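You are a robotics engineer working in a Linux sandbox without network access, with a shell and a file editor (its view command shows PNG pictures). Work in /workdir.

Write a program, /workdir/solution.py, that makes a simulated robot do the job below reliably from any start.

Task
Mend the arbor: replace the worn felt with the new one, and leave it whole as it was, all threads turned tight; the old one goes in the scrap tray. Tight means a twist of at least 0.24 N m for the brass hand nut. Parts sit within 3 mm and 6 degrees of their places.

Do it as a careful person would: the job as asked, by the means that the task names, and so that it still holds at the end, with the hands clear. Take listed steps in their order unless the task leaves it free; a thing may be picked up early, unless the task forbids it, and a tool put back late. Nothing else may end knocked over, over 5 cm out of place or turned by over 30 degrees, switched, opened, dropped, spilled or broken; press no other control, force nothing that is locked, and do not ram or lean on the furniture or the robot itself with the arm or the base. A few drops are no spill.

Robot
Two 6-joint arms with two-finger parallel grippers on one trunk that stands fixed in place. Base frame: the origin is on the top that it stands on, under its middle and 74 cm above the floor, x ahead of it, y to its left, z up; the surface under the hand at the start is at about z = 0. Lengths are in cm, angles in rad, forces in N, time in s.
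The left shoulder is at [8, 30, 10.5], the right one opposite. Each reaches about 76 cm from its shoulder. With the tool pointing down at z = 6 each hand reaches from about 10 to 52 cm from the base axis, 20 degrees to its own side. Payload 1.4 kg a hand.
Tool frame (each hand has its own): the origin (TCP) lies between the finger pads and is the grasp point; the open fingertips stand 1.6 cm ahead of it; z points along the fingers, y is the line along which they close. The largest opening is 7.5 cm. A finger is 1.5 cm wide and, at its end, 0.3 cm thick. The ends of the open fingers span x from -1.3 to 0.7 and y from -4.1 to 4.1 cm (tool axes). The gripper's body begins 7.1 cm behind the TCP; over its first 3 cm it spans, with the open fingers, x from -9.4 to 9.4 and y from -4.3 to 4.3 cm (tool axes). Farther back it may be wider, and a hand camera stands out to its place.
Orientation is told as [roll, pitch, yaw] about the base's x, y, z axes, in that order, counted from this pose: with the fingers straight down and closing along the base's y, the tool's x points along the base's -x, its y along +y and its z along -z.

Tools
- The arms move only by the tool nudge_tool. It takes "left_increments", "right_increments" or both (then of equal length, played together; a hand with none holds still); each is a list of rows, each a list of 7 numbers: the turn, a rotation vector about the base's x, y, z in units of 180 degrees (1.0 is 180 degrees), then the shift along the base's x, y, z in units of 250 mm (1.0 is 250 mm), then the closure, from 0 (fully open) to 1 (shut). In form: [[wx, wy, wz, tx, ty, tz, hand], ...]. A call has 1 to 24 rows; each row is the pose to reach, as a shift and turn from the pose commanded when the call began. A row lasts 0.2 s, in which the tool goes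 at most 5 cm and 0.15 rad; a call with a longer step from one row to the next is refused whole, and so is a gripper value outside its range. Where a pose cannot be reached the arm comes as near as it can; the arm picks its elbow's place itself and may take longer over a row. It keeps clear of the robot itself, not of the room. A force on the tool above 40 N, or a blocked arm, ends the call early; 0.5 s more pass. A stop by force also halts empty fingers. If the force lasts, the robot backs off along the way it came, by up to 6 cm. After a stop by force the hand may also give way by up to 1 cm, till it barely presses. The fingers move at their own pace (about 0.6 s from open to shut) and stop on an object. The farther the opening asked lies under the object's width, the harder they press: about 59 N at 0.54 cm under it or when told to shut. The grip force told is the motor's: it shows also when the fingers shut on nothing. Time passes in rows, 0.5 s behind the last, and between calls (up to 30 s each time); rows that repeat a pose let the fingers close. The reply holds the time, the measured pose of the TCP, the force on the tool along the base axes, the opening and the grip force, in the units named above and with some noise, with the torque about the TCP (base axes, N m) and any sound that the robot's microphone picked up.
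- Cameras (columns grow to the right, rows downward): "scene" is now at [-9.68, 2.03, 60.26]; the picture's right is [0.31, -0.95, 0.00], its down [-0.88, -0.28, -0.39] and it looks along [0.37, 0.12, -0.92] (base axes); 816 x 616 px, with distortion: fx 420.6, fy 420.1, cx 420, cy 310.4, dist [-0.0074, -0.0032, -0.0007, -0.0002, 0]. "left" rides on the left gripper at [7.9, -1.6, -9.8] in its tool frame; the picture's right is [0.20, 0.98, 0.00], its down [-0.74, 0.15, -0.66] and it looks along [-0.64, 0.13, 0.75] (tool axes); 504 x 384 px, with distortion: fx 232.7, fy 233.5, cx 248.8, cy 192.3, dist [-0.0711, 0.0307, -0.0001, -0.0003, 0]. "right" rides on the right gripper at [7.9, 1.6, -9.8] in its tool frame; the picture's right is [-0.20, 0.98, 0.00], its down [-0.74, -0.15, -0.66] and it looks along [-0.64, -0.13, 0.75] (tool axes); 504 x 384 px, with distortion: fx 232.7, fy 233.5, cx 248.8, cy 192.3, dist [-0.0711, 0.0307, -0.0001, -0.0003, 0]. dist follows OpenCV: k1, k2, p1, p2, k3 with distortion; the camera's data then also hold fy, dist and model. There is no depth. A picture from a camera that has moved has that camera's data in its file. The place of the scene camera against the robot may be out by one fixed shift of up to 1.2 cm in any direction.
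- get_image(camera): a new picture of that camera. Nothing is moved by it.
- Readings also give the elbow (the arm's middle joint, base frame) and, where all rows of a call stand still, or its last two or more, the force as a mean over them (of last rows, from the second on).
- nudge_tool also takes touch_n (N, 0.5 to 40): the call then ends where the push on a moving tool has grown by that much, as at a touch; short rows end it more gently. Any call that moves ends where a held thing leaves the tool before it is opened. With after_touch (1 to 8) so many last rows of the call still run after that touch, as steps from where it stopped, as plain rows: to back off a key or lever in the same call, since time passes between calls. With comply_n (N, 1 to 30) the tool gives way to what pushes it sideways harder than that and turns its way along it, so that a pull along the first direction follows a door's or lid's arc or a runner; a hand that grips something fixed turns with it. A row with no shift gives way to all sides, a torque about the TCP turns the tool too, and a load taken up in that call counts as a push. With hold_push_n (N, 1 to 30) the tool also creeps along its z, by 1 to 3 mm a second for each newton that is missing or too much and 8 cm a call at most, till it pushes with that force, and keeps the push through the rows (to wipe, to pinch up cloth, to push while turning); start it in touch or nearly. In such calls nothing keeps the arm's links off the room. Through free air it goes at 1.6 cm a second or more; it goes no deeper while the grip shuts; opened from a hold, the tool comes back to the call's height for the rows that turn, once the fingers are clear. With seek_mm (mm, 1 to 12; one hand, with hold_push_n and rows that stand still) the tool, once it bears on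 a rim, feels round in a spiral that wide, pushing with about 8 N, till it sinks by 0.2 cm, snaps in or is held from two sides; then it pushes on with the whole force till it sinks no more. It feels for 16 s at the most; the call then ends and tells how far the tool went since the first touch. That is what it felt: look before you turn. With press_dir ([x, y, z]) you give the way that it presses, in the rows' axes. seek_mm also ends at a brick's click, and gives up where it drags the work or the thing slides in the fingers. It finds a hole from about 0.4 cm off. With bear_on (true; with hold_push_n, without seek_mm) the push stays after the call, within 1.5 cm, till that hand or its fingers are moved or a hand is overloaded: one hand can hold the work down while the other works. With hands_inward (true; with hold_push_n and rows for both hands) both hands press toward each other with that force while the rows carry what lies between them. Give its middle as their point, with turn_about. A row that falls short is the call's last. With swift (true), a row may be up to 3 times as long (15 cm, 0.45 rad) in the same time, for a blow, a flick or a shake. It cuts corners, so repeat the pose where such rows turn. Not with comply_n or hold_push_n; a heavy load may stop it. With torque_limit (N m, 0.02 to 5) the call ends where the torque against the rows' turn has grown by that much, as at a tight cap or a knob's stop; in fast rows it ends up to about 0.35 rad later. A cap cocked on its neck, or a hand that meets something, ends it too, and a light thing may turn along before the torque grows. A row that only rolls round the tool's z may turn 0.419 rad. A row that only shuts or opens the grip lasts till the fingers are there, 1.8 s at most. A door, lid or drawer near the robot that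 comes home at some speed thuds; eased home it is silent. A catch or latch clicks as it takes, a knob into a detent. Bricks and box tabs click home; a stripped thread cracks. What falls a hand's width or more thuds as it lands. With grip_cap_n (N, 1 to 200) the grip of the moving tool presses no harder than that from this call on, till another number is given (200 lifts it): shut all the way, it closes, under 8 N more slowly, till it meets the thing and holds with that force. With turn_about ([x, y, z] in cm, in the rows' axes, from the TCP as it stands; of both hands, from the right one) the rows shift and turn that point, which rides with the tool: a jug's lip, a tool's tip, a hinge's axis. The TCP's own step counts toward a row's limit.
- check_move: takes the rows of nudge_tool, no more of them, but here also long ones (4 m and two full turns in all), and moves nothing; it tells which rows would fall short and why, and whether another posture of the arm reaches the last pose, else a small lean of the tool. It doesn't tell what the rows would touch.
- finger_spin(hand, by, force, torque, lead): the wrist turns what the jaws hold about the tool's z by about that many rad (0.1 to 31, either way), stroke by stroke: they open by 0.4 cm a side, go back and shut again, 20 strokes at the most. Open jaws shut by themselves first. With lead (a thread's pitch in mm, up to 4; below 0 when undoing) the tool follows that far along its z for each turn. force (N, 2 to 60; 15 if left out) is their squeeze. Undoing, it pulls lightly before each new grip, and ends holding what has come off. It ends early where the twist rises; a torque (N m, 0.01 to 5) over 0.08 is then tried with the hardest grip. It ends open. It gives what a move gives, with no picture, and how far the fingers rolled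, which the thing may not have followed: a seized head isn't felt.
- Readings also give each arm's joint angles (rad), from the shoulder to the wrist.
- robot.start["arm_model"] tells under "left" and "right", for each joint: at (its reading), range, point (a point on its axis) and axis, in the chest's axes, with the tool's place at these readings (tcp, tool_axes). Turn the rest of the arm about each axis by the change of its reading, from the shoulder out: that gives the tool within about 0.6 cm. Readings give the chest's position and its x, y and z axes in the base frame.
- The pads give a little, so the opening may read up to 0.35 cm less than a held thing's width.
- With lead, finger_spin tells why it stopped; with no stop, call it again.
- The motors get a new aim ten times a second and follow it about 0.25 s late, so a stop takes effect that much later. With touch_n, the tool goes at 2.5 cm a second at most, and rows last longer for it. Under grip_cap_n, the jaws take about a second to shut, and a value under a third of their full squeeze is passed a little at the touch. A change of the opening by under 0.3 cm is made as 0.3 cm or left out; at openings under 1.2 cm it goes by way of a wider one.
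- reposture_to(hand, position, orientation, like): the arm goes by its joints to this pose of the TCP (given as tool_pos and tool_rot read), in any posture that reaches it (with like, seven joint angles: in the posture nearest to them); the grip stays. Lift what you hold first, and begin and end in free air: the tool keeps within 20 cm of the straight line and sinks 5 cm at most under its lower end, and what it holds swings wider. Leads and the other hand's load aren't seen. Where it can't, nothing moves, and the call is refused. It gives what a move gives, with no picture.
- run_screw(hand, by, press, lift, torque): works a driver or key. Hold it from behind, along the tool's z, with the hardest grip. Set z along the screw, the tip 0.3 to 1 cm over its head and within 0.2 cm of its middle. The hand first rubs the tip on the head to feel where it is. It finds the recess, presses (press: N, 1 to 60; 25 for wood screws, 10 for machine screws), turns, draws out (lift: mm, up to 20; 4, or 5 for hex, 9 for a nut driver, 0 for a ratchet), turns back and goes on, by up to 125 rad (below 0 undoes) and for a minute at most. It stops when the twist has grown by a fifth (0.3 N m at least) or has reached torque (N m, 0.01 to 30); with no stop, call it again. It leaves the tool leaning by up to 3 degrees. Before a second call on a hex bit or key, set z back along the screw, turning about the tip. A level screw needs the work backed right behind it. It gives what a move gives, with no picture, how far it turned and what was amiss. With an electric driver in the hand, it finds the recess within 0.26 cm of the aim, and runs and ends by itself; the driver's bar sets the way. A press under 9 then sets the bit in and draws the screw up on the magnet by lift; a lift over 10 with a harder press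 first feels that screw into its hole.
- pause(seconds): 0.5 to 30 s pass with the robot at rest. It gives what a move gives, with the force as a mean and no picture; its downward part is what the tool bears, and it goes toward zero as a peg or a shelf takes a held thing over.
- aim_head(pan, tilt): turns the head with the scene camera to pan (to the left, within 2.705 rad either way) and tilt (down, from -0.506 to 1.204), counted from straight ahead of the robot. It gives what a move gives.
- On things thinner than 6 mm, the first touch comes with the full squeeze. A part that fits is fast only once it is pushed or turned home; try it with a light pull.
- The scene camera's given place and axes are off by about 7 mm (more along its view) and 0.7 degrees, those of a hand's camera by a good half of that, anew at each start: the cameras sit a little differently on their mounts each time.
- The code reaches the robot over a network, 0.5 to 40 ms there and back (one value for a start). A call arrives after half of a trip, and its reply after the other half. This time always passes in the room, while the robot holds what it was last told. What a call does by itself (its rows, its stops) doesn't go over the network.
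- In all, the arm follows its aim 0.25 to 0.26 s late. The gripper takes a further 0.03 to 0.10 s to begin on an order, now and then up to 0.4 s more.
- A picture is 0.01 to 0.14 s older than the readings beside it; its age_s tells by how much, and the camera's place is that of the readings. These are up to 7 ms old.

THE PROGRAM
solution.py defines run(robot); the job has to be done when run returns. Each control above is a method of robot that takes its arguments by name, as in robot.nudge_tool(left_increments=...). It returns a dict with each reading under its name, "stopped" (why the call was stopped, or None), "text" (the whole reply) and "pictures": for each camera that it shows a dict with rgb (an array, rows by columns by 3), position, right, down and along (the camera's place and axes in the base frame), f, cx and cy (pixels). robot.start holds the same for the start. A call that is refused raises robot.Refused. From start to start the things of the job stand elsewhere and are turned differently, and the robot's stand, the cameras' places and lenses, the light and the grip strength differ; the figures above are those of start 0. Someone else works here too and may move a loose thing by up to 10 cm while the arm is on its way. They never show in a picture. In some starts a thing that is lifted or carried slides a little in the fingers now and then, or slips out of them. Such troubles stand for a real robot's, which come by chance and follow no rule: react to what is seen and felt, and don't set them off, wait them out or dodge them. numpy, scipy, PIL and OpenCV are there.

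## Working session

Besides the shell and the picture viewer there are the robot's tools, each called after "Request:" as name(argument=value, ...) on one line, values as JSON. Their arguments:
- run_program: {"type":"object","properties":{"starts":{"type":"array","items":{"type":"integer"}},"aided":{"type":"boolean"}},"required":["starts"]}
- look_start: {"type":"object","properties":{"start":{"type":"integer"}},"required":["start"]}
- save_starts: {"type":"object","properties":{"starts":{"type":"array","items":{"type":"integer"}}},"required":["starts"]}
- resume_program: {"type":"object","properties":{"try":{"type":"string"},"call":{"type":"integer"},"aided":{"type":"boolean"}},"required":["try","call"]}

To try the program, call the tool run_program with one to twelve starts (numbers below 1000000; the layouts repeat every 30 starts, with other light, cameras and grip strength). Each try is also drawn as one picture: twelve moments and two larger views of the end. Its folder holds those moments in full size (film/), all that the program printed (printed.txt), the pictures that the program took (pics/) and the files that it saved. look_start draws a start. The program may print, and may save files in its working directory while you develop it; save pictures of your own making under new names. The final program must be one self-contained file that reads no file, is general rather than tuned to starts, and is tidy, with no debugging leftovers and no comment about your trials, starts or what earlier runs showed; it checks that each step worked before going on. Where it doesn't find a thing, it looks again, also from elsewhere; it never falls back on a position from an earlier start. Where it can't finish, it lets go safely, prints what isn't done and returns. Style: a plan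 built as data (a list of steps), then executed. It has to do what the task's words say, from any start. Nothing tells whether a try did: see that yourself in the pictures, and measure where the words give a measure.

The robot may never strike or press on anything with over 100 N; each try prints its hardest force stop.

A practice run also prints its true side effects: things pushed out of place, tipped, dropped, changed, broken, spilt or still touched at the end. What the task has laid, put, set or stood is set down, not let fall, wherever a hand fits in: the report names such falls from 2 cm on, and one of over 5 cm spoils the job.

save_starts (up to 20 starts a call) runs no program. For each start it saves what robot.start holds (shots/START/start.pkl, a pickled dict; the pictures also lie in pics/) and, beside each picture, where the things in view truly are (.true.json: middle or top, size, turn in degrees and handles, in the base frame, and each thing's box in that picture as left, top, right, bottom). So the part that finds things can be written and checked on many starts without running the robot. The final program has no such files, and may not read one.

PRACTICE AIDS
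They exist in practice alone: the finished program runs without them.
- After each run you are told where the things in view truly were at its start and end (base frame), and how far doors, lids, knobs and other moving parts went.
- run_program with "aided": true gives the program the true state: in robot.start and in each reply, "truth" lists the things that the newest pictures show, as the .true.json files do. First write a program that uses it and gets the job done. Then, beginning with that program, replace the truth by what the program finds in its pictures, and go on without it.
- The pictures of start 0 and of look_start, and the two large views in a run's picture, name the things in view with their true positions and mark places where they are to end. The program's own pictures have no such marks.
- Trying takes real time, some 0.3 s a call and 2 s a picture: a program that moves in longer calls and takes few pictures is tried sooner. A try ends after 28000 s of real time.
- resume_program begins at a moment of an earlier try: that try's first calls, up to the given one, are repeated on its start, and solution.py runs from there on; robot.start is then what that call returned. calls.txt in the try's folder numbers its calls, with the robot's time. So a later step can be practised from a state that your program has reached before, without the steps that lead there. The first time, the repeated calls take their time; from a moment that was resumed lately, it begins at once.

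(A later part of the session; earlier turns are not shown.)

```bash
cd /workdir; cat src/50_job.py
```

```text
# ---------------------------------------------------------------- the job

GRIP_X = -0.15
SOFT_GRIP, FIRM_GRIP, HARDEST_GRIP = 8, 50, 150
HOVER = 16.8
REACH = 46.
PICKING_LEANS = np.array([0, -0.35, 0.35, -0.7, 0.7])
LEAN_LIMIT = 0.7
TOPPLE = 0.9  # a part that is let go with less tilt than this falls flat
STROKE = 3.2
THREAD_START = 13.05
SEAT_TOLERANCE = 0.33
ENTRY_OFFSETS = (0, 0), (0.17, 0), (-0.17, 0), (0, 0.17), (0, -0.17)
ENTRY_WAY = [np.array([radius * np.cos(0.9 * k), radius * np.sin(0.9 * k), -depth]) for k, (radius, depth) in
             enumerate(zip(np.interp(range(24), [3, 11, 18, 23], [0, 0.5, 0.5, 0]), np.interp(range(24), [-1, 3, 23], [0, 0.6, 0.95])))]
RUNNING_TORQUE = 0.25
BEARING, PULLING = 0.9, -1.2  # how far under its place the soft arm is sent to load the nut
# The torque (N m as read, with the wrist's friction; below 0 undoing), the load, and how far the fingers may roll.
TWISTS = (0.65, BEARING, 0.7), (-0.42, PULLING, 0.35), (0.6, 0., 0.7)


def grasp_of(part, depth=None, tilt=0.):
    """A part's top face in the tool frame, with the fingertips so far down its side."""
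    square = Pose(np.array([GRIP_X, 0, FINGER_REACH - (depth or part.grip_depth)]), TOOL_DOWN)
    return square.moved(0, tilt * SIDEWAYS, middle_of(part, square))


def nearness(stations, other):
    return 2 * np.exp(-(Router.apart(stations, other) / 2.5) ** 2)


class Job:
    """What is known of the bench, and the things that the hand can do there."""

    def __init__(self, robot):
        self.robot, self.hand = robot, Hand(robot)
        self.shoulder = self.hand.chain.points[0] * [1, 1, 0]
        self.arbor = self.tray = self.leaflet = None
        self.scene_shift = np.zeros(3)
        self.stack = {part: part.seat + part.height for part in (WORN_FELT, FLANGE, NUT)}
        self.loose, self.cluttered, self.doubted, self.tried = {}, [], [], []
        self.held = self.grasp = None

    # ------------------------------------------------------------ looking

    def overview(self):
        """A view from the head. The foot of its mast, which is the base frame's origin, shows how the camera's place is off."""
        view = View(self.robot.get_image(camera='scene')['pictures']['scene'])
        origin = upright([0, 0, 0])
        foot = view.fit(mast_outline, origin, spread(1.5, 0.002, height=0.5), view.slid(mast_outline, origin, 22)[0])
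        if foot.support > 0.55:
            self.scene_shift = foot.pose.p * [-1, -1, 0]
        view.pose = view.pose.moved(self.scene_shift)
        view.mat = view.commonest_tint(grid((0, 28), (-20, 28), 0.7))
        return view

    def cover_known(self, view):
        """Leave out what the leaflet, the arbor and the held part hide."""
        view.cover(view.in_field(self.leaflet(leaflet_face())))
        if not any(self.is_hooked(pose) for pose in self.loose.values()):
            view.cover(self.arbor(np.vstack([circle(0, 0, z, COLLAR_RADIUS, 12)[:, :3] for z in (2, NEW_FELT.seat)])))
            for part, top in self.stack.items():
                cover_part(view, part, self.arbor @ upright(top * UP))
        return self.cover_held(view)

    def cover_held(self, view):
        if self.held:
            cover_part(view, self.held, self.hand.tool @ self.grasp)
        return view

    def overviews(self):
        """Views from the head, turned one way after another."""
        yield self.overview()
        pan, tilt = self.robot.start['head pan, tilt']
        for turn, lift in ((-0.35, 0), (0.35, 0), (0, 0.2), (0, 0)):
            self.robot.aim_head(pan=pan + turn, tilt=tilt - lift)
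            yield self.overview()

    def survey(self):
        for view in self.overviews():
            found = [find(view, looks, BENCH) for looks in (arbor_looks(self.stack), TRAY_LOOKS, LEAFLET_LOOKS)]
            if all(found):
                self.arbor, self.tray, self.leaflet = found
                self.spot(NEW_FELT, self.cover_known(view), BENCH)
                return
        raise Trouble('the arbor, the tray or the leaflet is not in sight')

    def free_places(self):
        """Places on the mat, and how far each is from the nearest thing, the bench's edge or the end of the arm's reach."""
        places = grid(*BENCH, 1.)
        room = [distance(solid, places) for solid in self.solids()] + [apart(places, place) for place in self.cluttered]
        room = np.min([*room, places[:, 0] - BENCH[0][0], REACH - apart(places, self.shoulder)], 0)
        return places[room > 3], room[room > 3]

    def is_hooked(self, pose):
        return pose.p[2] > NEW_FELT.seat

    def spot(self, part, view, area, hooked=False, attitudes=(FLAT, ON_EDGE, LEANING)):
        """Note how a loose part lies, if it shows in this area: on the mat, or hooked on the spindle's end."""
        taken = [middle_of(other, pose) for other, pose in self.loose.items() if other is not part] + self.doubted
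        floor = hooked * (SPINDLE_TOP + 0.4 - part.radius) * UP
        found = find_part(view.from_pose(view.pose.moved(-floor)), part, area, taken, self.solids(part), [LEANING] if hooked else attitudes)
        if found:
            self.loose[part] = found.moved(floor)
        return bool(found)

    def spot_tray(self, view, area):
        found = find(view, TRAY_LOOKS, area)
        if found:
            self.tray = found
        return bool(found)

    def views(self):
        """Views of the bench from one place after another."""
        yield self.hand.look()
        yield self.overview()
        for place in (self.hand.tool.p, self.arbor.p, (self.arbor.p + self.shoulder) / 2 + [6, 3, 0], self.tray.p):
            for roll in (0, 1.5, -1.5):
                if any(self.try_travel([*place[:2], height, roll]) for height in (HOVER, 13, 10)):
                    yield self.hand.look()
            yield self.overview()
        yield from self.overviews()

    def locate(self, part):
        """Look for a part, unless it is known where it is."""
        if part is self.held or part in self.stack or part in self.loose:
            return
        if apart(self.hand.tool.p, self.arbor.p) < 7 and self.on_spindle(part):
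            return
        if not (any(self.spot(part, self.cover_known(view), BENCH) for view in self.views()) or self.on_spindle(part)):
            self.doubted.clear()
            raise Trouble(f'the {part.name} is nowhere to be seen')

    def on_spindle(self, part):
        """Look whether a part has come to rest on the spindle, level or cocked."""
        self.travel([*self.arbor.p[:2], HOVER + 0.3, 0])
        level = self.gauge(part, np.arange(part.seat, SPINDLE_TOP + 0.3, 0.3) + part.height)
        return bool(level) or self.spot(part, self.hand.look(), around(self.arbor.p, 2), hooked=True)

    def confirm(self, part, view):
        """Make sure that a loose part lies where it should; if not, it counts as lost."""
        known = self.loose.pop(part)
        if not self.spot(part, view, around(middle_of(part, known), 2.5), self.is_hooked(known)):
            raise Trouble(f'the {part.name} is not where it should be')
        axis = self.loose[part].R[:, 2]
        if abs(axis[2]) < 0.5 and axis @ known.R[:, 2] < 0:  # on edge its two faces are hard to tell apart
            self.loose[part] = turned_over(part, self.loose[part])

    def check_bench(self, view, place, without=None):
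        """Make sure that no loose part has been moved to near this place."""
        for part, known in list(self.loose.items()):
            if part not in (WORN_FELT, without) and self.spot(part, view, around(place, 9), attitudes=[FLAT]):
                if apart(self.loose[part].p, known.p) > 2:
                    raise Trouble(f'the {part.name} has been moved')
                self.loose[part] = known

    def calibrate(self):
        """Learn where the camera sits on the hand, and how the arm's readings are off, from above the arbor."""
        hand = self.hand
        hand.open()
        self.travel([*(self.arbor.p + 4 * unit(self.shoulder - self.arbor.p))[:2], HOVER, 0])
        fit = fit_camera_mount(hand.picture(), hand.told_mount, hand.gap)
        if fit.support < 0.6:
            raise Trouble('the fingers do not show clearly')
        hand.mount = fit.pose
        view = hand.look()
        hand.mat = view.mat = view.commonest_tint(self.free_places()[0])
        plate = arbor_looks(self.stack)._replace(yaws=[heading(self.arbor.R[:, 0])])
        fits = [fit_arbor_afresh(view, self.stack, guess) for guess, _ in likely_places(view, plate, around(self.arbor.p, 5))]
        fit = max(fits, key=lambda fit: fit.support, default=None)
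        if fit is None or fit.support < 0.6:
            raise Trouble('the hand does not see the arbor')
        hand.learn(self.arbor @ fit.pose.inverse @ hand.tool)
        for roll in (1.4, -1.4):
            self.travel([*self.arbor.p[:2], HOVER, roll])
            self.sight_arbor(hand.look(), SPINDLE_TOP + 1)

    def sight_arbor(self, view, below=NEW_FELT.seat + 0.1):
        """The arbor's pose as the hand sees it from where it is, by its edges below this height."""
        hand, outline = self.hand, arbor_outline(self.stack, high=below)
        start = self.cover_held(view).slid(outline, self.arbor, 5)[0]
        fit = view.fit(outline, self.arbor, spread(0.15, 0.006), start, hand.tool.p)
        if fit.support < 0.55:
            raise Trouble('the arbor does not look as it should')
        true_tool = self.arbor @ fit.pose.inverse @ hand.tool
        if not self.held:
            hand.learn(true_tool)
        return hand.tool @ true_tool.inverse @ self.arbor

    def gauge(self, part, tops):
        """See how high the topmost part sits on the spindle, near one of these heights. Returns the arbor's pose, or None."""
        view = self.hand.look()
        arbor = self.sight_arbor(view)
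        view, rim = view.from_pose(self.hand.tool @ self.hand.mount), circle(0, 0, -RIM_BEVEL, part.radius, 64)
        fits = [view.fit(lambda eye: rim, arbor @ upright(top * UP), spread(0.05, 0.01, height=0.3), reaches=(5, 4, 3, 2, 2)) for top in tops]
        fit = max(fits, key=lambda fit: fit.support)
        if fit.support < 0.48:
            return None
        self.stack[part] = arbor.inverse(fit.pose.p)[2]
        return arbor

    def regauge(self, part):
        """The same for a part that should be there; if it is not, it counts as lost."""
        arbor = self.gauge(part, self.stack[part] + np.array([0, -0.3, 0.3]))
        if not arbor:
            del self.stack[part]
            raise Trouble(f'the {part.name} does not show in its place on the spindle')
        return arbor

    def check_grasp(self):
        """See how the held part lies in the fingers; returns the view."""
        hand, part = self.hand, self.held
        if hand.gap < 1.6 * part.radius:
            raise Slip(f'the {part.name} is no longer in the fingers')
        view = hand.look()
        local = View(view.picture, hand.mount)
        cover_hand(local, upright([0, 0, 0]), hand.gap)
        outline = part_outline(part, min(1, (hand.gap + 0.15) / (2 * part.radius)) if part.soft else 1)

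        def fit_near(guess, radius, tilt):
            return local.fit(outline, guess, [0.4, 0.02, 0.3, 0.003, tilt, 0.003], local.slid(outline, guess, radius)[0])
        fit = fit_near(self.grasp, 6, 0.08)
        if fit.support < 0.65:
            guesses = [self.grasp.moved([0, 0, sag], [0, tilt, 0]) for sag in (0, 0.5) for tilt in (-0.3, -0.15, 0, 0.15, 0.3)]
            fit = max(fit, *(fit_near(guess, 20, 0.08) for guess in guesses), key=lambda fit: fit.support)
        if fit.support < 0.45:
            raise Askew(f'the {part.name} lies askew in the fingers')
        if np.linalg.norm(self.grasp.way_to(fit.pose)[1]) < 0.05:
            fit = fit_near(Pose(fit.pose.p, self.grasp.R), 2, 0.003)
        self.grasp = fit.pose
        return view

    # ------------------------------------------------------------ getting about

    @property
    def roll(self):
        return self.router().station(self.hand.tool)[3]

    @property
    def slant(self):
        return tilt_in(np.eye(3), self.grasp.R[:, 2])

    def solids(self, without=None):
        x, y, z = TRAY
        board = self.leaflet.moved(0, LEAFLET_LEAN * self.leaflet.R[:, 1])
        solids = [box(self.arbor, [0, 0, BOLT_TOP / 2], [*PLATE[:2], BOLT_TOP / 2]), Solid(upright(self.shoulder), *ARM_FOOT),
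                  box(board, [0.3, 0, 0], [1.1, LEAFLET_HALF_WIDTH + 0.3, LEAFLET_LENGTH]),
                  box(board, [8, 0, 0], [8, LEAFLET_STRUT_HALF_WIDTH, LEAFLET_LENGTH]), BEYOND_BENCH]
        for side in (-1, 1):
            solids += [box(self.tray, [side * x, 0, z / 2], [0.4, y, z / 2]), box(self.tray, [0, side * y, z / 2], [x, 0.4, z / 2])]
        solids += [post([0, 0], *step) for step in MAST[1:]] + [post(self.shoulder, *step) for step in SHOULDER]
        solids += [post(self.arbor.p, *step) for step in ((3, 2.6), (NEW_FELT.seat, COLLAR_RADIUS), (SPINDLE_TOP, 1.5))]
        solids += [post(self.arbor.p, top, part.radius) for part, top in self.stack.items()]
        return solids + [post(middle_of(part, pose), rims_of(part, pose)[:, 2].max(), part.radius)
                         for part, pose in self.loose.items() if part is not without]

    def router(self, gap=None, without=None):
        shape = hand_shape(self.hand.gap if gap is None else gap)
        if self.held:
            shape = np.vstack([shape, rims_of(self.held, self.grasp, (0.5, 1))])
        return Router(self.hand, shape, self.solids(without))

    def try_travel(self, station, room=1.):
        router, goal = self.router(), np.r_[station, 0.]
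        way = router.clearance(goal[None])[0] > room and router.route(goal)
        if way:
            self.hand.go(*way, pace=3.2)
        return bool(way)

    def travel(self, station):
        if not self.try_travel(station, room=0.):
            raise Trouble('there is no clear way')

    def come_above(self, stations, router, merit):
        """Go to above the best of these low stations to which the hand can come straight down; returns its number."""
        above = stations.copy()
        above[:, 2] = np.maximum(TRAVEL_HEIGHTS[0], stations[:, 2] + 4.2)
        room = np.min([router.clearance(stations + share * (above - stations)) for share in np.linspace(0, 1, 4)], 0)
        usable = (room > 0.1) & (router.points(stations)[..., 2].min(1) > -0.1) & router.reachable(stations) & router.reachable(above)
        merit = np.where(usable, merit + np.minimum(room, 2.5) + 2 * np.minimum(room, 0.6) - 0.3 * np.abs(stations[:, 3]), -np.inf)
        for _ in range(min(12, usable.sum())):
            best = merit.argmax()
            way = self.router().route(above[best])
            if way and self.hand.can_follow(way + router.poses(stations[[best]])):
                self.hand.go(*way, pace=3.2)
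                return best
            merit -= nearness(stations, stations[best])
            merit[best] = -np.inf
        raise OutOfReach('the hand cannot get down there')
< truncated lines 292-295 >
...e - axes @ lever, axes)).R
        return Pose(place - axes @ lever, axes)

    def on_axis(self, arbor, underside, part, grasp, roll):
        """The tool pose that has a grasped part upright on the arbor's axis, with its underside at this height."""
        axes = pointing_down(self.hand.chain.bearing(self.arbor.p) + roll)
        axes = rotation(np.cross(axes @ grasp.R[:, 2], UP)) @ axes
        return arbor @ self.arbor.inverse @ self.tool_for(self.arbor(underside * UP), grasp(-part.height * UP), axes)

    def steer(self, aim, tolerance, tries=4):
        """Look and move until the tool is where aim() wants it."""
        for _ in range(tries):
            goal = aim()
            shift, turn = self.hand.tool.way_to(goal)
            if np.linalg.norm(shift * [1, 1, 0.6]) < tolerance and np.linalg.norm(turn[:2]) < 0.015:
                break
            self.hand.go(goal, pace=1., dither=True)
            if self.hand.force[2] > 12:
                raise Trouble('the hand has met something')
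        return goal

    def rise_to(self, height, pace=1.):
        if self.hand.tool.p[2] < height - 0.3:
            self.hand.rise(height - self.hand.tool.p[2], pace=pace)

    # ------------------------------------------------------------ taking and laying down

    def grip(self, part, depth=None, axis=UP, force=None):
        self.hand.shut(force or (SOFT_GRIP if part.soft else FIRM_GRIP))
        if not 0.8 < self.hand.gap / (2 * part.radius) < 1.04:
            raise Trouble(f'the fingers did not close on the {part.name}')
        self.held, self.grasp = part, grasp_of(part, depth, tilt_in(self.hand.tool.R, axis))

    def let_go(self):
        self.hand.open(2 * self.held.radius + 1.3)
        self.held = self.grasp = None

    def fetch(self, part):
        self.locate(part)
        if part in self.loose:
            self.pick_up(part)
        elif part in self.stack:
            self.unscrew() if part is NUT else self.take_off(part)
        if abs(self.slant) > 0.17:
            raise Askew(f'the {part.name} lies slanted in the fingers')

    def lift_off(self):
        del self.stack[self.held]
        self.rise_to(HOVER, 0.8)
        self.check_grasp()

    def take_off(self, part):
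        hand, grasp = self.hand, grasp_of(part)
        hand.open()
        self.travel([*self.arbor.p[:2], HOVER, 0])
        self.steer(lambda: self.on_axis(self.sight_arbor(hand.look()), self.stack[part] - part.height, part, grasp, 0), 0.1)
        self.grip(part)
        self.lift_off()

    def come_to_pick(self, part):
        """Go to above a loose part, turned so that the fingers can close across it; returns the station and the depth."""
        router, lying = self.router(without=part), self.loose[part]
        rolls, leans, depths = np.array(list(product(np.linspace(-ROLL_LIMIT, ROLL_LIMIT, 39), PICKING_LEANS, {part.grip_depth, 0.8}))).T
        stations = np.c_[np.tile(middle_of(part, lying), (len(rolls), 1)), rolls, leans]
        axes = router.axes(stations)
        stations[:, :3] -= np.einsum('nij,nj->ni', axes, [middle_of(part, grasp_of(part, depth)) for depth in depths])
        skew, slant = np.abs(axes[:, :, 1] @ lying.R[:, 2]), np.abs(tilt_in(axes, lying.R[:, 2]))
        facing = np.abs(axes @ unit(self.hand.mount.p) @ lying.R[:, 2])
        merit = depths - 5 * np.abs(leans) - 8 * np.maximum(0, slant - LEAN_LIMIT - TOPPLE) - 8 * skew + 5 * np.minimum(facing, 0.5)
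        merit -= sum(nearness(stations, other) for other in self.tried)
        square = np.flatnonzero(skew < 0.3)
        best = square[self.come_above(stations[square], router, merit[square])]
        self.tried.append(stations[best])
        return stations[best], depths[best]

    def pick_up(self, part):
        hand = self.hand
        hand.open(2 * part.radius + 1.7)
        station, depth = self.come_to_pick(part)
        axes, height, seeming = self.router().axes(station[None])[0], hand.tool.p[2], self.loose[part].R[:, 2]

        def aim(above):
            view = self.cover_known(hand.look())
            self.check_bench(view, station, part)
            self.confirm(part, view)
            if seeming @ self.loose[part].R[:, 2] < 0.92:
                raise Trouble(f'the {part.name} lies otherwise than it seemed')
            return self.tool_for(middle_of(part, self.loose[part]) + above * UP, middle_of(part, grasp_of(part, depth)), axes)
        clear = rims_of(part, self.loose[part])[:, 2].max() + FINGER_REACH + 0.5 - station[2]
        hand.go(self.steer(lambda: aim(clear), 0.15).moved(-clear * UP), pace=0.6)
        hand.go(aim(0), pace=0.6)
        self.grip(part, depth, self.loose[part].R[:, 2])
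        del self.loose[part]
        self.rise_to(height)
        self.check_grasp()

    def come_over(self, places, floor, merit=0.):
        """Carry the held part to above the best of these places, as upright as can be; returns that place."""
        lean = np.clip(-self.slant, -LEAN_LIMIT, LEAN_LIMIT)
        height = floor - (rims_of(self.held, self.grasp) @ pointing_down(0., lean).T)[:, 2].min()
        rolls = np.linspace(-1.6, 1.6, 9)
        stations = np.array([[*place[:2], height, roll, lean] for place in places for roll in rolls])
        best = self.come_above(stations, self.router(OPENING), np.repeat(merit + np.zeros(len(places)), len(rolls)))
        return np.array([*stations[best, :2], floor])

    def set_down(self, place):
        hand, part, height = self.hand, self.held, self.hand.tool.p[2]
        axes = pointing_down(heading(-hand.tool.R[:, 0]), np.clip(-self.slant, -LEAN_LIMIT, LEAN_LIMIT))
        goal = self.tool_for(place, middle_of(part, self.grasp), axes)
        goal = goal.moved((place[2] - rims_of(part, goal @ self.grasp)[:, 2].min()) * UP)
        hand.go(goal.moved(UP), pace=1.5)
        hand.go(goal.moved(-0.15 * UP), pace=0.3)
        self.loose[part] = goal @ self.grasp
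        self.let_go()
        self.rise_to(height, 1.5)
        self.confirm(part, self.cover_known(hand.look()))

    def bare_place(self):
        """Carry the held part to above a bare and roomy place on the mat; returns that place."""
        patch = np.vstack([circle(0, 0, 0, radius, 8 * radius)[:, :3] for radius in (1, 2, 3)])
        for _ in range(4):
            places, room = self.free_places()
            merit = np.minimum(room, 7) - 0.3 * apart(places, self.arbor.p)
            best = np.argsort(-merit)[:120:3]
            place = self.come_over(places[best], 0., merit[best])
            view = self.cover_known(self.check_grasp())
            if Patches(view, MAT).lack(place + patch) < 0.14:
                return place
            self.check_bench(view, place)
            self.cluttered.append(place)
        raise Trouble('there is no bare place on the mat')

    def lay_aside(self, part):
        self.fetch(part)
        self.set_down(self.bare_place())

    def in_tray(self, part):
        return part in self.loose and np.all(np.abs(self.tray.inverse(self.loose[part].p)[:2]) < TRAY[:2] - part.radius / 2)

    def scrap(self, part):
        try:
            self.fetch(part)
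        except OutOfReach:
            if self.in_tray(part):
                return
            raise
        place = self.come_over([self.tray.p], TRAY_FLOOR)
        if not self.spot_tray(self.cover_known(self.check_grasp()), around(place, 2.5)):
            any(self.spot_tray(self.cover_known(view), BENCH) for view in self.views())
            raise Trouble('the tray is not where it was')
        self.set_down(self.tray(TRAY_FLOOR * UP))

    # ------------------------------------------------------------ the spindle

    def aim_over_spindle(self, underside, roll):
        arbor = self.sight_arbor(self.check_grasp())
        return self.on_axis(arbor, underside, self.held, self.grasp, roll)

    def enter_spindle(self, roll):
        """Bring the held part's hole onto the spindle's end, circling with a light push as it comes down."""
        hand = self.hand
        self.travel([*self.arbor.p[:2], HOVER + 0.3, roll])
        for offset in ENTRY_OFFSETS:
            self.steer(lambda: self.aim_over_spindle(SPINDLE_TOP + 0.35, roll) @ upright([*offset, 0]), 0.08, 5)
            start = hand.tool
            hand.go(*(start.moved(way) for way in ENTRY_WAY))
            if hand.tool.way_to(self.aim_over_spindle(SPINDLE_TOP - 0.18, roll))[0][2] > 0:
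                return
            hand.rise(1., pace=0.4)
        raise Askew(f'the {self.held.name} does not go onto the spindle')

    def is_seated(self, part):
        return part in self.stack and abs(self.stack[part] - part.height - part.seat) < SEAT_TOLERANCE

    def slip_on(self, part):
        self.fetch(part)
        self.enter_spindle(0)
        self.hand.go(self.on_axis(self.arbor, part.seat - 0.1, part, self.grasp, 0), pace=0.4)
        self.let_go()
        self.stack[part] = part.seat + part.height
        self.rise_to(self.stack[part] + 3.5, 1.5)
        self.regauge(part)
        if not self.is_seated(part):
            raise Trouble(f'the {part.name} is not on its seat')
        self.stack[part] = part.seat + part.height
        self.rise_to(HOVER, 1.5)

    # ------------------------------------------------------------ the thread

    def turn_nut(self, angle, sink=0., step=0.14, **options):
        """Turn the held nut about its axis, following the thread. Returns why it stopped early."""
        start = self.hand.tool
        hub = start(self.grasp.p)
        poses = [start.moved((share * angle * THREAD_PITCH / (2 * np.pi) - sink) * UP, share * angle * UP, hub)
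                 for share in np.linspace(0, 1, 1 + int(np.ceil(abs(angle) / step)))[1:]]
        stopped = self.hand.follow(poses, **options)
        turned = wrap(start.way_to(self.hand.tool)[1][2] - angle / 2) + angle / 2
        self.stack[NUT] = max(NUT.seat + NUT.height, self.stack[NUT] + turned * THREAD_PITCH / (2 * np.pi))
        return stopped

    def regrip_nut(self, roll, force=FIRM_GRIP):
        hand, grasp = self.hand, grasp_of(NUT)
        if self.held:
            self.let_go()
        if apart(hand.tool.p, self.arbor.p) < 0.6 and hand.tool.p[2] < self.stack[NUT] + FINGER_REACH:
            rolls = np.linspace(self.roll, roll, 2 + int(abs(roll - self.roll) / 0.143))[1:]
            hand.go(*(self.on_axis(self.arbor, self.stack[NUT] - NUT.height, NUT, grasp, between) for between in rolls))
        else:
            hand.open()
            self.travel([*self.arbor.p[:2], HOVER + 0.3, roll])
        for _ in range(3):
            arbor = self.regauge(NUT)
            goal = self.on_axis(arbor, self.stack[NUT] - NUT.height, NUT, grasp, roll)
            miss = np.linalg.norm(goal.p - hand.tool.p)
            if miss > 0.12:
                hand.go(goal, pace=1.)
            if miss < 0.5:
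                break
        self.grip(NUT, force=force)

    def nut_comes_off(self):
        """Pull lightly; the hand goes back if the nut stays."""
        hand, start = self.hand, self.hand.tool
        hand.rise(-PULLING, pace=0.3)
        if hand.tool.p[2] - start.p[2] > 0.5:
            return True
        hand.rise(PULLING, pace=0.4)
        return False

    def unscrew(self):
        for _ in range(24):
            self.regrip_nut(-STROKE / 2)
            self.turn_nut(STROKE)
            if self.stack[NUT] - NUT.height > THREAD_START - 0.15 and self.nut_comes_off():
                return self.lift_off()
        raise Trouble('the nut does not come off')

    def screw_on(self, part):
        self.locate(part)
        if part not in self.stack:
            self.fetch(part)
            self.enter_spindle(STROKE / 2)
            self.stack[part] = THREAD_START + part.height
            self.turn_nut(-STROKE)
            if self.nut_comes_off():
                self.lift_off()
                raise Trouble('the thread has not taken')
        for _ in range(24):
            self.regrip_nut(STROKE / 2)
            if not self.is_seated(part):
                self.turn_nut(-STROKE, 0.1, torque_limit=RUNNING_TORQUE)
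            elif self.turn_nut(-STROKE, BEARING, 0.05, torque_limit=RUNNING_TORQUE):
                return
        raise Trouble('the nut does not run down to its seat')

    def ease_nut(self):
        """Undo the nut by a turn and run it down anew."""
        for _ in range(2):
            self.regrip_nut(-STROKE / 2)
            self.turn_nut(STROKE, BEARING)
        self.screw_on(NUT)

    def twist_nut(self, torque, load, play):
        """Take the nut anew and turn it by small steps until it bears this torque; returns whether it did so within the play."""
        hand = self.hand
        self.regrip_nut(self.roll if -0.9 < self.roll < 1.3 else 0.5, HARDEST_GRIP)
        start = self.roll
        if load:
            hand.rise(-load, pace=0.3)
        for _ in range(45):
            self.turn_nut(-0.02 * np.sign(torque))
            if hand.moment[2] / torque > 1 or abs(self.roll - start) > play:
                break
        stood = hand.moment[2] / torque > 1
        self.let_go()
        return stood

    def tighten(self, part):
        """Draw the nut up while bearing down on it, prove under a pull that it does not come undone, and draw it up once more."""
        if not self.is_seated(part):
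            self.screw_on(part)
        if not all([self.twist_nut(*twist) for twist in TWISTS]):
            raise Jammed('the nut does not stay tight')

    # ------------------------------------------------------------ ending and mending

    def withdraw(self):
        """Take the hand to the roomiest place in front of its shoulder."""
        self.hand.open()
        self.rise_to(HOVER + 0.5)
        places, router = self.shoulder + grid((14, 22), (-10, 0), 2, HOVER), self.router()
        stations = np.pad(places, ((0, 0), (0, 2)))
        self.travel(max(stations[router.reachable(stations)], key=lambda station: router.clearance(station[None]))[:4])

    def recover(self, trouble, wanted=None):
        """Come back to a state from which a step can be tried again."""
        hand, part = self.hand, self.held
        if part and (part in self.stack or hand.gap < 1.6 * part.radius or isinstance(trouble, Slip)):
            self.let_go()
        if not self.held:
            hand.open()
        if self.arbor:
            self.rise_to(HOVER + 0.3 if apart(hand.tool.p, self.arbor.p) < 3 else TRAVEL_HEIGHTS[0])
        if isinstance(trouble, Askew) and self.held:
            self.set_down(self.bare_place())
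        if isinstance(trouble, OutOfReach) and wanted in self.loose:  # it may be something else that looks like it
            self.doubted.append(self.loose.pop(wanted).p)
        if isinstance(trouble, Jammed):
            self.ease_nut()

    def give_up(self):
        """Lay down what the hand holds, and take the hand away from it."""
        for _ in range(3):
            with suppress(Trouble, self.robot.Refused):
                return self.recover(Askew())
```

```bash
cd /workdir; cat src/10_geometry.py src/60_plan.py
```

```text
"""Replace the worn felt on the polishing arbor. Lengths in cm, angles in rad, forces in N."""
from collections import namedtuple
from contextlib import suppress
from copy import copy
from functools import cached_property
from itertools import product

import cv2
import numpy as np
from scipy.sparse.csgraph import dijkstra
from scipy.spatial.transform import Rotation

# ---------------------------------------------------------------- shapes

Colour = namedtuple('Colour', 'tint tolerance')  # as View.tint gives it, less the mat's
MAT = Colour((-0.1, 0., 0.), (0.6, 0.07, 0.09))
BRASS = Colour((-0.2, 0.38, -0.58), (1.1, 0.2, 0.28))
STEEL = Colour((0.3, 0.17, 0.125), (1.3, 0.09, 0.09))
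SOOT = Colour((-0.95, 0.22, 0.), (0.8, 0.12, 0.12))
CREAM = Colour((0.7, 0.21, -0.01), (0.6, 0.1, 0.11))
PAPER = Colour((0.7, 0.18, 0.06), (0.45, 0.08, 0.08))
ORANGE = Colour((-0.3, 0.93, -0.85), (1.2, 0.38, 0.8))
BLUE = Colour((-0.2, -0.04, 0.21), (0.6, 0.1, 0.11))

Part = namedtuple('Part', 'name colour radius height wall boss hole seat grip_depth soft')
NUT = Part('brass hand nut', BRASS, 1.825, 1.9, 1.38, 1.16, 0.63, 12.0, 1.45, False)
FLANGE = Part('steel flange', STEEL, 2.135, 1.1, 1.03, 0, 0.625, 10.9, 0.85, False)
WORN_FELT = Part('worn felt', SOOT, 2.91, 2.5, 2.44, 0, 0.64, 8.4, 1.8, True)
NEW_FELT = Part('new felt', CREAM, 2.91, 2.5, 2.44, 0, 0.64, 8.4, 1.8, True)
RIM_BEVEL, HOLE_BEVEL, KNURL = 0.07, 0.11, 0.07

PLATE = np.array([4.5, 5.5, 1.22])
BOLT_X, BOLT_Y, BOLT_RADIUS, BOLT_LOW, BOLT_TOP = 3.3, 4.3, 0.675, 1.39, 1.54
COLLAR_RADIUS, COLLAR_TOP = 2.25, 5.56
SPINDLE_RADIUS, SPINDLE_TOP = 0.58, 13.4
THREAD_PITCH = 0.175
TRAY = np.array([6.5, 6.0, 3.0])
TRAY_FLOOR = 0.4
LEAFLET_HALF_WIDTH, LEAFLET_STRUT_HALF_WIDTH, LEAFLET_LENGTH, LEAFLET_LEAN = 21., 15., 29.7, 0.47
MAST = (4., 5.), (6., 5.), (10.3, 3.7), (60., 2.2)  # heights and radii of the head's mast
SHOULDER = (15.5, 5.5), (20., 2.5)
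ARM_FOOT = np.array([0, 7, 5.7]), 4.5  # with the room that the robot keeps round it

OPENING = 7.5
FINGER_REACH = 1.6
FINGER_EDGE = np.array([[-4.39, 0.18, -2.66], [-0.66, -0.04, 1.36], [0.51, 0.01, 1.58],
                        [0.54, 0.28, 1.60], [0.59, 0.74, -1.19], [0.60, 2.51, -5.43]])
SIDEWAYS, UP = np.eye(3)[1:]
TOOL_DOWN = np.diag([-1., 1., -1.])


class Pose(namedtuple('Pose', 'p R')):
    """A rigid placement: position p and axes R (columns)."""

    def __matmul__(self, other):
        return Pose(self.p + self.R @ other.p, self.R @ other.R)

    def __call__(self, points):
        return np.asarray(points, float) @ self.R.T + self.p

    @property
    def inverse(self):
        return Pose(-self.R.T @ self.p, self.R.T)

    def moved(self, shift, turn=(0, 0, 0), pivot=None):
        pivot = self.p if pivot is None else pivot
        R = rotation(turn)
        return Pose(pivot + R @ (self.p - pivot) + shift, R @ self.R)

    def way_to(self, other):
        return other.p - self.p, Rotation.from_matrix(other.R @ self.R.T).as_rotvec()


def rotation(vector):
    return Rotation.from_rotvec(vector).as_matrix()


def square_up(matrix):
    u, _, vt = np.linalg.svd(matrix)
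    return u @ vt


def upright(position, yaw=0.):
    return Pose(np.array(position, float), rotation(yaw * UP))


def pointing_down(yaw, lean=0.):
    """Tool axes for fingers that point down, but for a lean about the line along which they close."""
    return rotation(np.multiply.outer(yaw, UP)) @ TOOL_DOWN @ rotation(np.multiply.outer(lean, SIDEWAYS))


def tilt_in(axes, direction):
    """How far a direction is tilted, about the tool's y, from pointing back along the fingers."""
    local = direction @ axes
    return np.arctan2(-local[..., 0], -local[..., 2])


def levelled(pose):
    return upright([*pose.p[:2], 0], heading(pose.R[:, 0]))


def heading(vector):
    return np.arctan2(vector[..., 1], vector[..., 0])


def unit(vectors):
    return vectors / (np.linalg.norm(vectors, axis=-1, keepdims=True) + 1e-12)


def wrap(angle):
    return (angle + np.pi) % (2 * np.pi) - np.pi


def line(a, b, n):
    a, b = np.array(a, float), np.array(b, float)
    share = (np.arange(n) + 0.5) / n
    return np.c_[a + share[:, None] * (b - a), np.tile(unit(b - a), (n, 1))]


def circle(x, y, z, radius, n):
    angle = np.linspace(0, 2 * np.pi, n, endpoint=False)
    c, s, zero = np.cos(angle), np.sin(angle), np.zeros(n)
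    return np.c_[x + radius * c, y + radius * s, z + zero, -s, c, zero]


def rectangle(x, y, z, n, corner=0.):
    sides = [line([k * x, corner - y, z], [k * x, y - corner, z], n) for k in (-1, 1)]
    return np.vstack(sides + [line([corner - x, k * y, z], [x - corner, k * y, z], n) for k in (-1, 1)])


def grid(xs, ys, step, z=0.):
    x, y = np.meshgrid(np.arange(xs[0], xs[1] + 1e-6, step), np.arange(ys[0], ys[1] + 1e-6, step))
    return np.c_[x.ravel(), y.ravel(), np.full(x.size, z)]


def flanks(low, high, radius, eye, n):
    """The two lines along which an upright cylinder ends as seen from the eye."""
    half = np.arccos(min(1, radius / np.hypot(*eye[:2])))
    ends = [radius * np.array([np.cos(a), np.sin(a)]) for a in heading(eye) + np.array([-half, half])]
    return np.vstack([line([*end, low], [*end, high], n) for end in ends])


def unhidden(edges, eye, solids):
    """The edge points (rows of place and direction) that no cylinder (x, y, low, high, radius) hides."""
    point = edges[:, :3]
    ray = eye - point
    ray[:, 2] = np.where(np.abs(ray[:, 2]) < 1e-6, 1e-6, ray[:, 2])
    seen = np.ones(len(point), bool)
    for x, y, low, high, radius in solids:
        ends = np.clip((np.array([[low + 0.04], [high - 0.04]]) - point[:, 2]) / ray[:, 2], 0, 1)
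        first, last = ends.min(0), ends.max(0)
        off = point[:, :2] - [x, y]
        nearest = np.clip(-(off * ray[:, :2]).sum(1) / ((ray[:, :2] ** 2).sum(1) + 1e-9), first, last)
        seen &= (last == first) | (np.linalg.norm(off + nearest[:, None] * ray[:, :2], axis=1) > radius - 0.04)
    return edges[seen]


def middle_of(part, pose):
    return pose(-part.wall / 2 * UP)


def rims_of(part, pose, shares=(1,)):
    rims = (0, part.radius), (-part.wall, part.radius), (-part.height, part.boss or part.radius)
    return pose(np.vstack([circle(0, 0, z, share * radius, 16)[:, :3] for z, radius in rims for share in shares]))


def turned_over(part, pose):
    return pose.moved(0, np.pi * pose.R[:, 1], middle_of(part, pose))


def wall_edges(part, top, eye):
    """The edges of a part's outer wall, and the solid that this wall is."""
    low, high = top - part.wall, top - RIM_BEVEL
    edges = [circle(0, 0, high, part.radius, 64), circle(0, 0, low, part.radius, 56), flanks(low, high, part.radius, eye, int(2 * part.wall))]
    return np.vstack(edges), (0, 0, low, high, part.radius)


def hole_edges(part, top, eye):
    """The near mouth of a part's hole, and what shows of the far one."""
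    near, far = sorted((top - HOLE_BEVEL, top - part.height + HOLE_BEVEL), key=lambda z: abs(eye[2] - z))
    if abs(eye[2] - near) < 0.25 * np.hypot(*eye[:2]):
        return np.zeros((0, 6))
    mouth, end = (circle(0, 0, z, part.hole, 20) for z in (near, far))
    at_mouth = end[:, :2] + (eye[:2] - end[:, :2]) * (near - far) / (eye[2] - far)
    return np.vstack([mouth, end[np.linalg.norm(at_mouth, axis=1) < part.hole - 0.15]])


def part_outline(part, squash=1.):
    """Outline of a loose part about the middle of its top face, squashed along its y."""
    def outline(eye):
        knurl_shows = part is NUT and unit(eye)[2] < 0.5
        edges, wall = wall_edges(part._replace(radius=part.radius - KNURL * knurl_shows), 0, eye)
        boss = 0, 0, -part.height, -part.wall, part.boss
        if part.boss:
            edges = np.vstack([edges, circle(0, 0, RIM_BEVEL - part.height, part.boss, 48)])
        return np.vstack([unhidden(edges, eye, [wall, boss]), hole_edges(part, 0, eye)]) * np.tile([1, squash, 1], 2)
    return outline


def lying_outline(part):
    """The same for a part on the bench. The flange's polished wall mirrors the mat, so only its face shows from above."""
    face = np.vstack([circle(0, 0, -RIM_BEVEL, part.radius, 56), circle(0, 0, -HOLE_BEVEL, part.hole + 0.03, 28)])
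    return lambda eye: face if part is FLANGE and eye[2] > 0.4 * np.hypot(*eye[:2]) else part_outline(part)(eye)


def arbor_outline(stack, low=0., high=np.inf):
    """Outline of the arbor about the foot of its axis; stack maps its parts to the heights of their tops."""
    stack = dict(stack)

    def outline(eye):
        x, y, z = PLATE
        edges = [circle(0, 0, COLLAR_TOP, COLLAR_RADIUS, 40), rectangle(x, y, z, 15, 0.7)]
        solids = [(0, 0, z, 3, 2.6), (0, 0, 3, COLLAR_TOP, COLLAR_RADIUS), (0, 0, COLLAR_TOP, 7.8, 1.3),
                  (0, 0, 7.8, NEW_FELT.seat, FLANGE.radius), (0, 0, NEW_FELT.seat, 13, SPINDLE_RADIUS)]
        for bolt in product((-BOLT_X, BOLT_X), (-BOLT_Y, BOLT_Y)):
            edges += [circle(*bolt, top, BOLT_RADIUS, 12) for top in (BOLT_LOW, BOLT_TOP)]
            solids.append((*bolt, z, BOLT_TOP, BOLT_RADIUS))
        for wall, solid in (wall_edges(part, top, eye) for part, top in stack.items()):
            edges.append(wall)
            solids.append(solid)
        if not stack:
            edges.append(circle(0, 0, NEW_FELT.seat, FLANGE.radius, 56))
        if NUT not in stack:
            bare = max([NEW_FELT.seat, *stack.values()])
            edges += [circle(0, 0, SPINDLE_TOP, 0.53, 16), flanks(bare, 13, SPINDLE_RADIUS, eye, 6)]
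        edges = unhidden(np.vstack(edges), eye, solids)
        if NUT in stack:
            edges = np.vstack([edges, hole_edges(NUT, stack[NUT], eye)])
        return edges[(edges[:, 2] >= low) & (edges[:, 2] <= high)]
    return outline


def mast_outline(eye):
    rim = circle(0, 0, *MAST[0], 64)
    return rim[rim[:, 0] > -3.5]


def tray_outline(eye):
    return rectangle(*TRAY, 24, 1.2)


def on_leaflet(across, up):
    """A point of the leaflet's face, from the middle of its foot; the leaflet leans back along x."""
    return [up * np.sin(LEAFLET_LEAN), across, up * np.cos(LEAFLET_LEAN)]


def leaflet_corners(margin=0.):
    half, low, high = LEAFLET_HALF_WIDTH + margin, -margin, LEAFLET_LENGTH + margin
    return np.array([on_leaflet(*corner) for corner in ((-half, low), (half, low), (half, high), (-half, high))])


def leaflet_border(margin=0., n=30):
    corners = leaflet_corners(margin)
    return np.vstack([line(a, b, n) for a, b in zip(corners, np.roll(corners, 1, 0))])


def leaflet_face():
    return np.array([on_leaflet(*point[:2]) for point in grid((-LEAFLET_HALF_WIDTH, LEAFLET_HALF_WIDTH), (0, LEAFLET_LENGTH), 0.7)])


def finger_outline(gap):
    pieces = []
    for side in (-1, 1):
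        corner = (FINGER_EDGE + [0, gap / 2, 0]) * [1, side, 1]
        pieces += [line(a, b, n) for a, b, n in zip(corner, corner[1:], (24, 5, 2, 12, 18))]
    return lambda eye: np.vstack(pieces)



# ---------------------------------------------------------------- the plan

PLAN = [
    ('find the things on the bench', Job.survey),
    ('calibrate the hand over the arbor', Job.calibrate),
    ('unscrew the nut and lay it aside', Job.lay_aside, NUT),
    ('take off the flange and lay it aside', Job.lay_aside, FLANGE),
    ('put the worn felt in the scrap tray', Job.scrap, WORN_FELT),
    ('put the new felt on the spindle', Job.slip_on, NEW_FELT),
    ('put the flange back', Job.slip_on, FLANGE),
    ('screw the nut down', Job.screw_on, NUT),
    ('tighten the nut', Job.tighten, NUT),
    ('take the hand away', Job.withdraw),
]
ATTEMPTS = 15


def carry_out(job, name, action, *parts):
    """Try a step until it has worked; returns whether it has."""
    trouble = None
    for _ in range(ATTEMPTS):
        try:
            if trouble:
                job.recover(trouble, *parts)
            action(job, *parts)
            return True
        except (Trouble, job.robot.Refused) as error:
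            trouble = error
            print(f'{name}: {error}')
    return False


def run(robot):
    job = Job(robot)
    for done, step in enumerate(PLAN):
        if not carry_out(job, *step):
            job.give_up()
            print('Not done:', '; '.join(name for name, *_ in PLAN[done:]))
            return
    print('The arbor is mended.')
```

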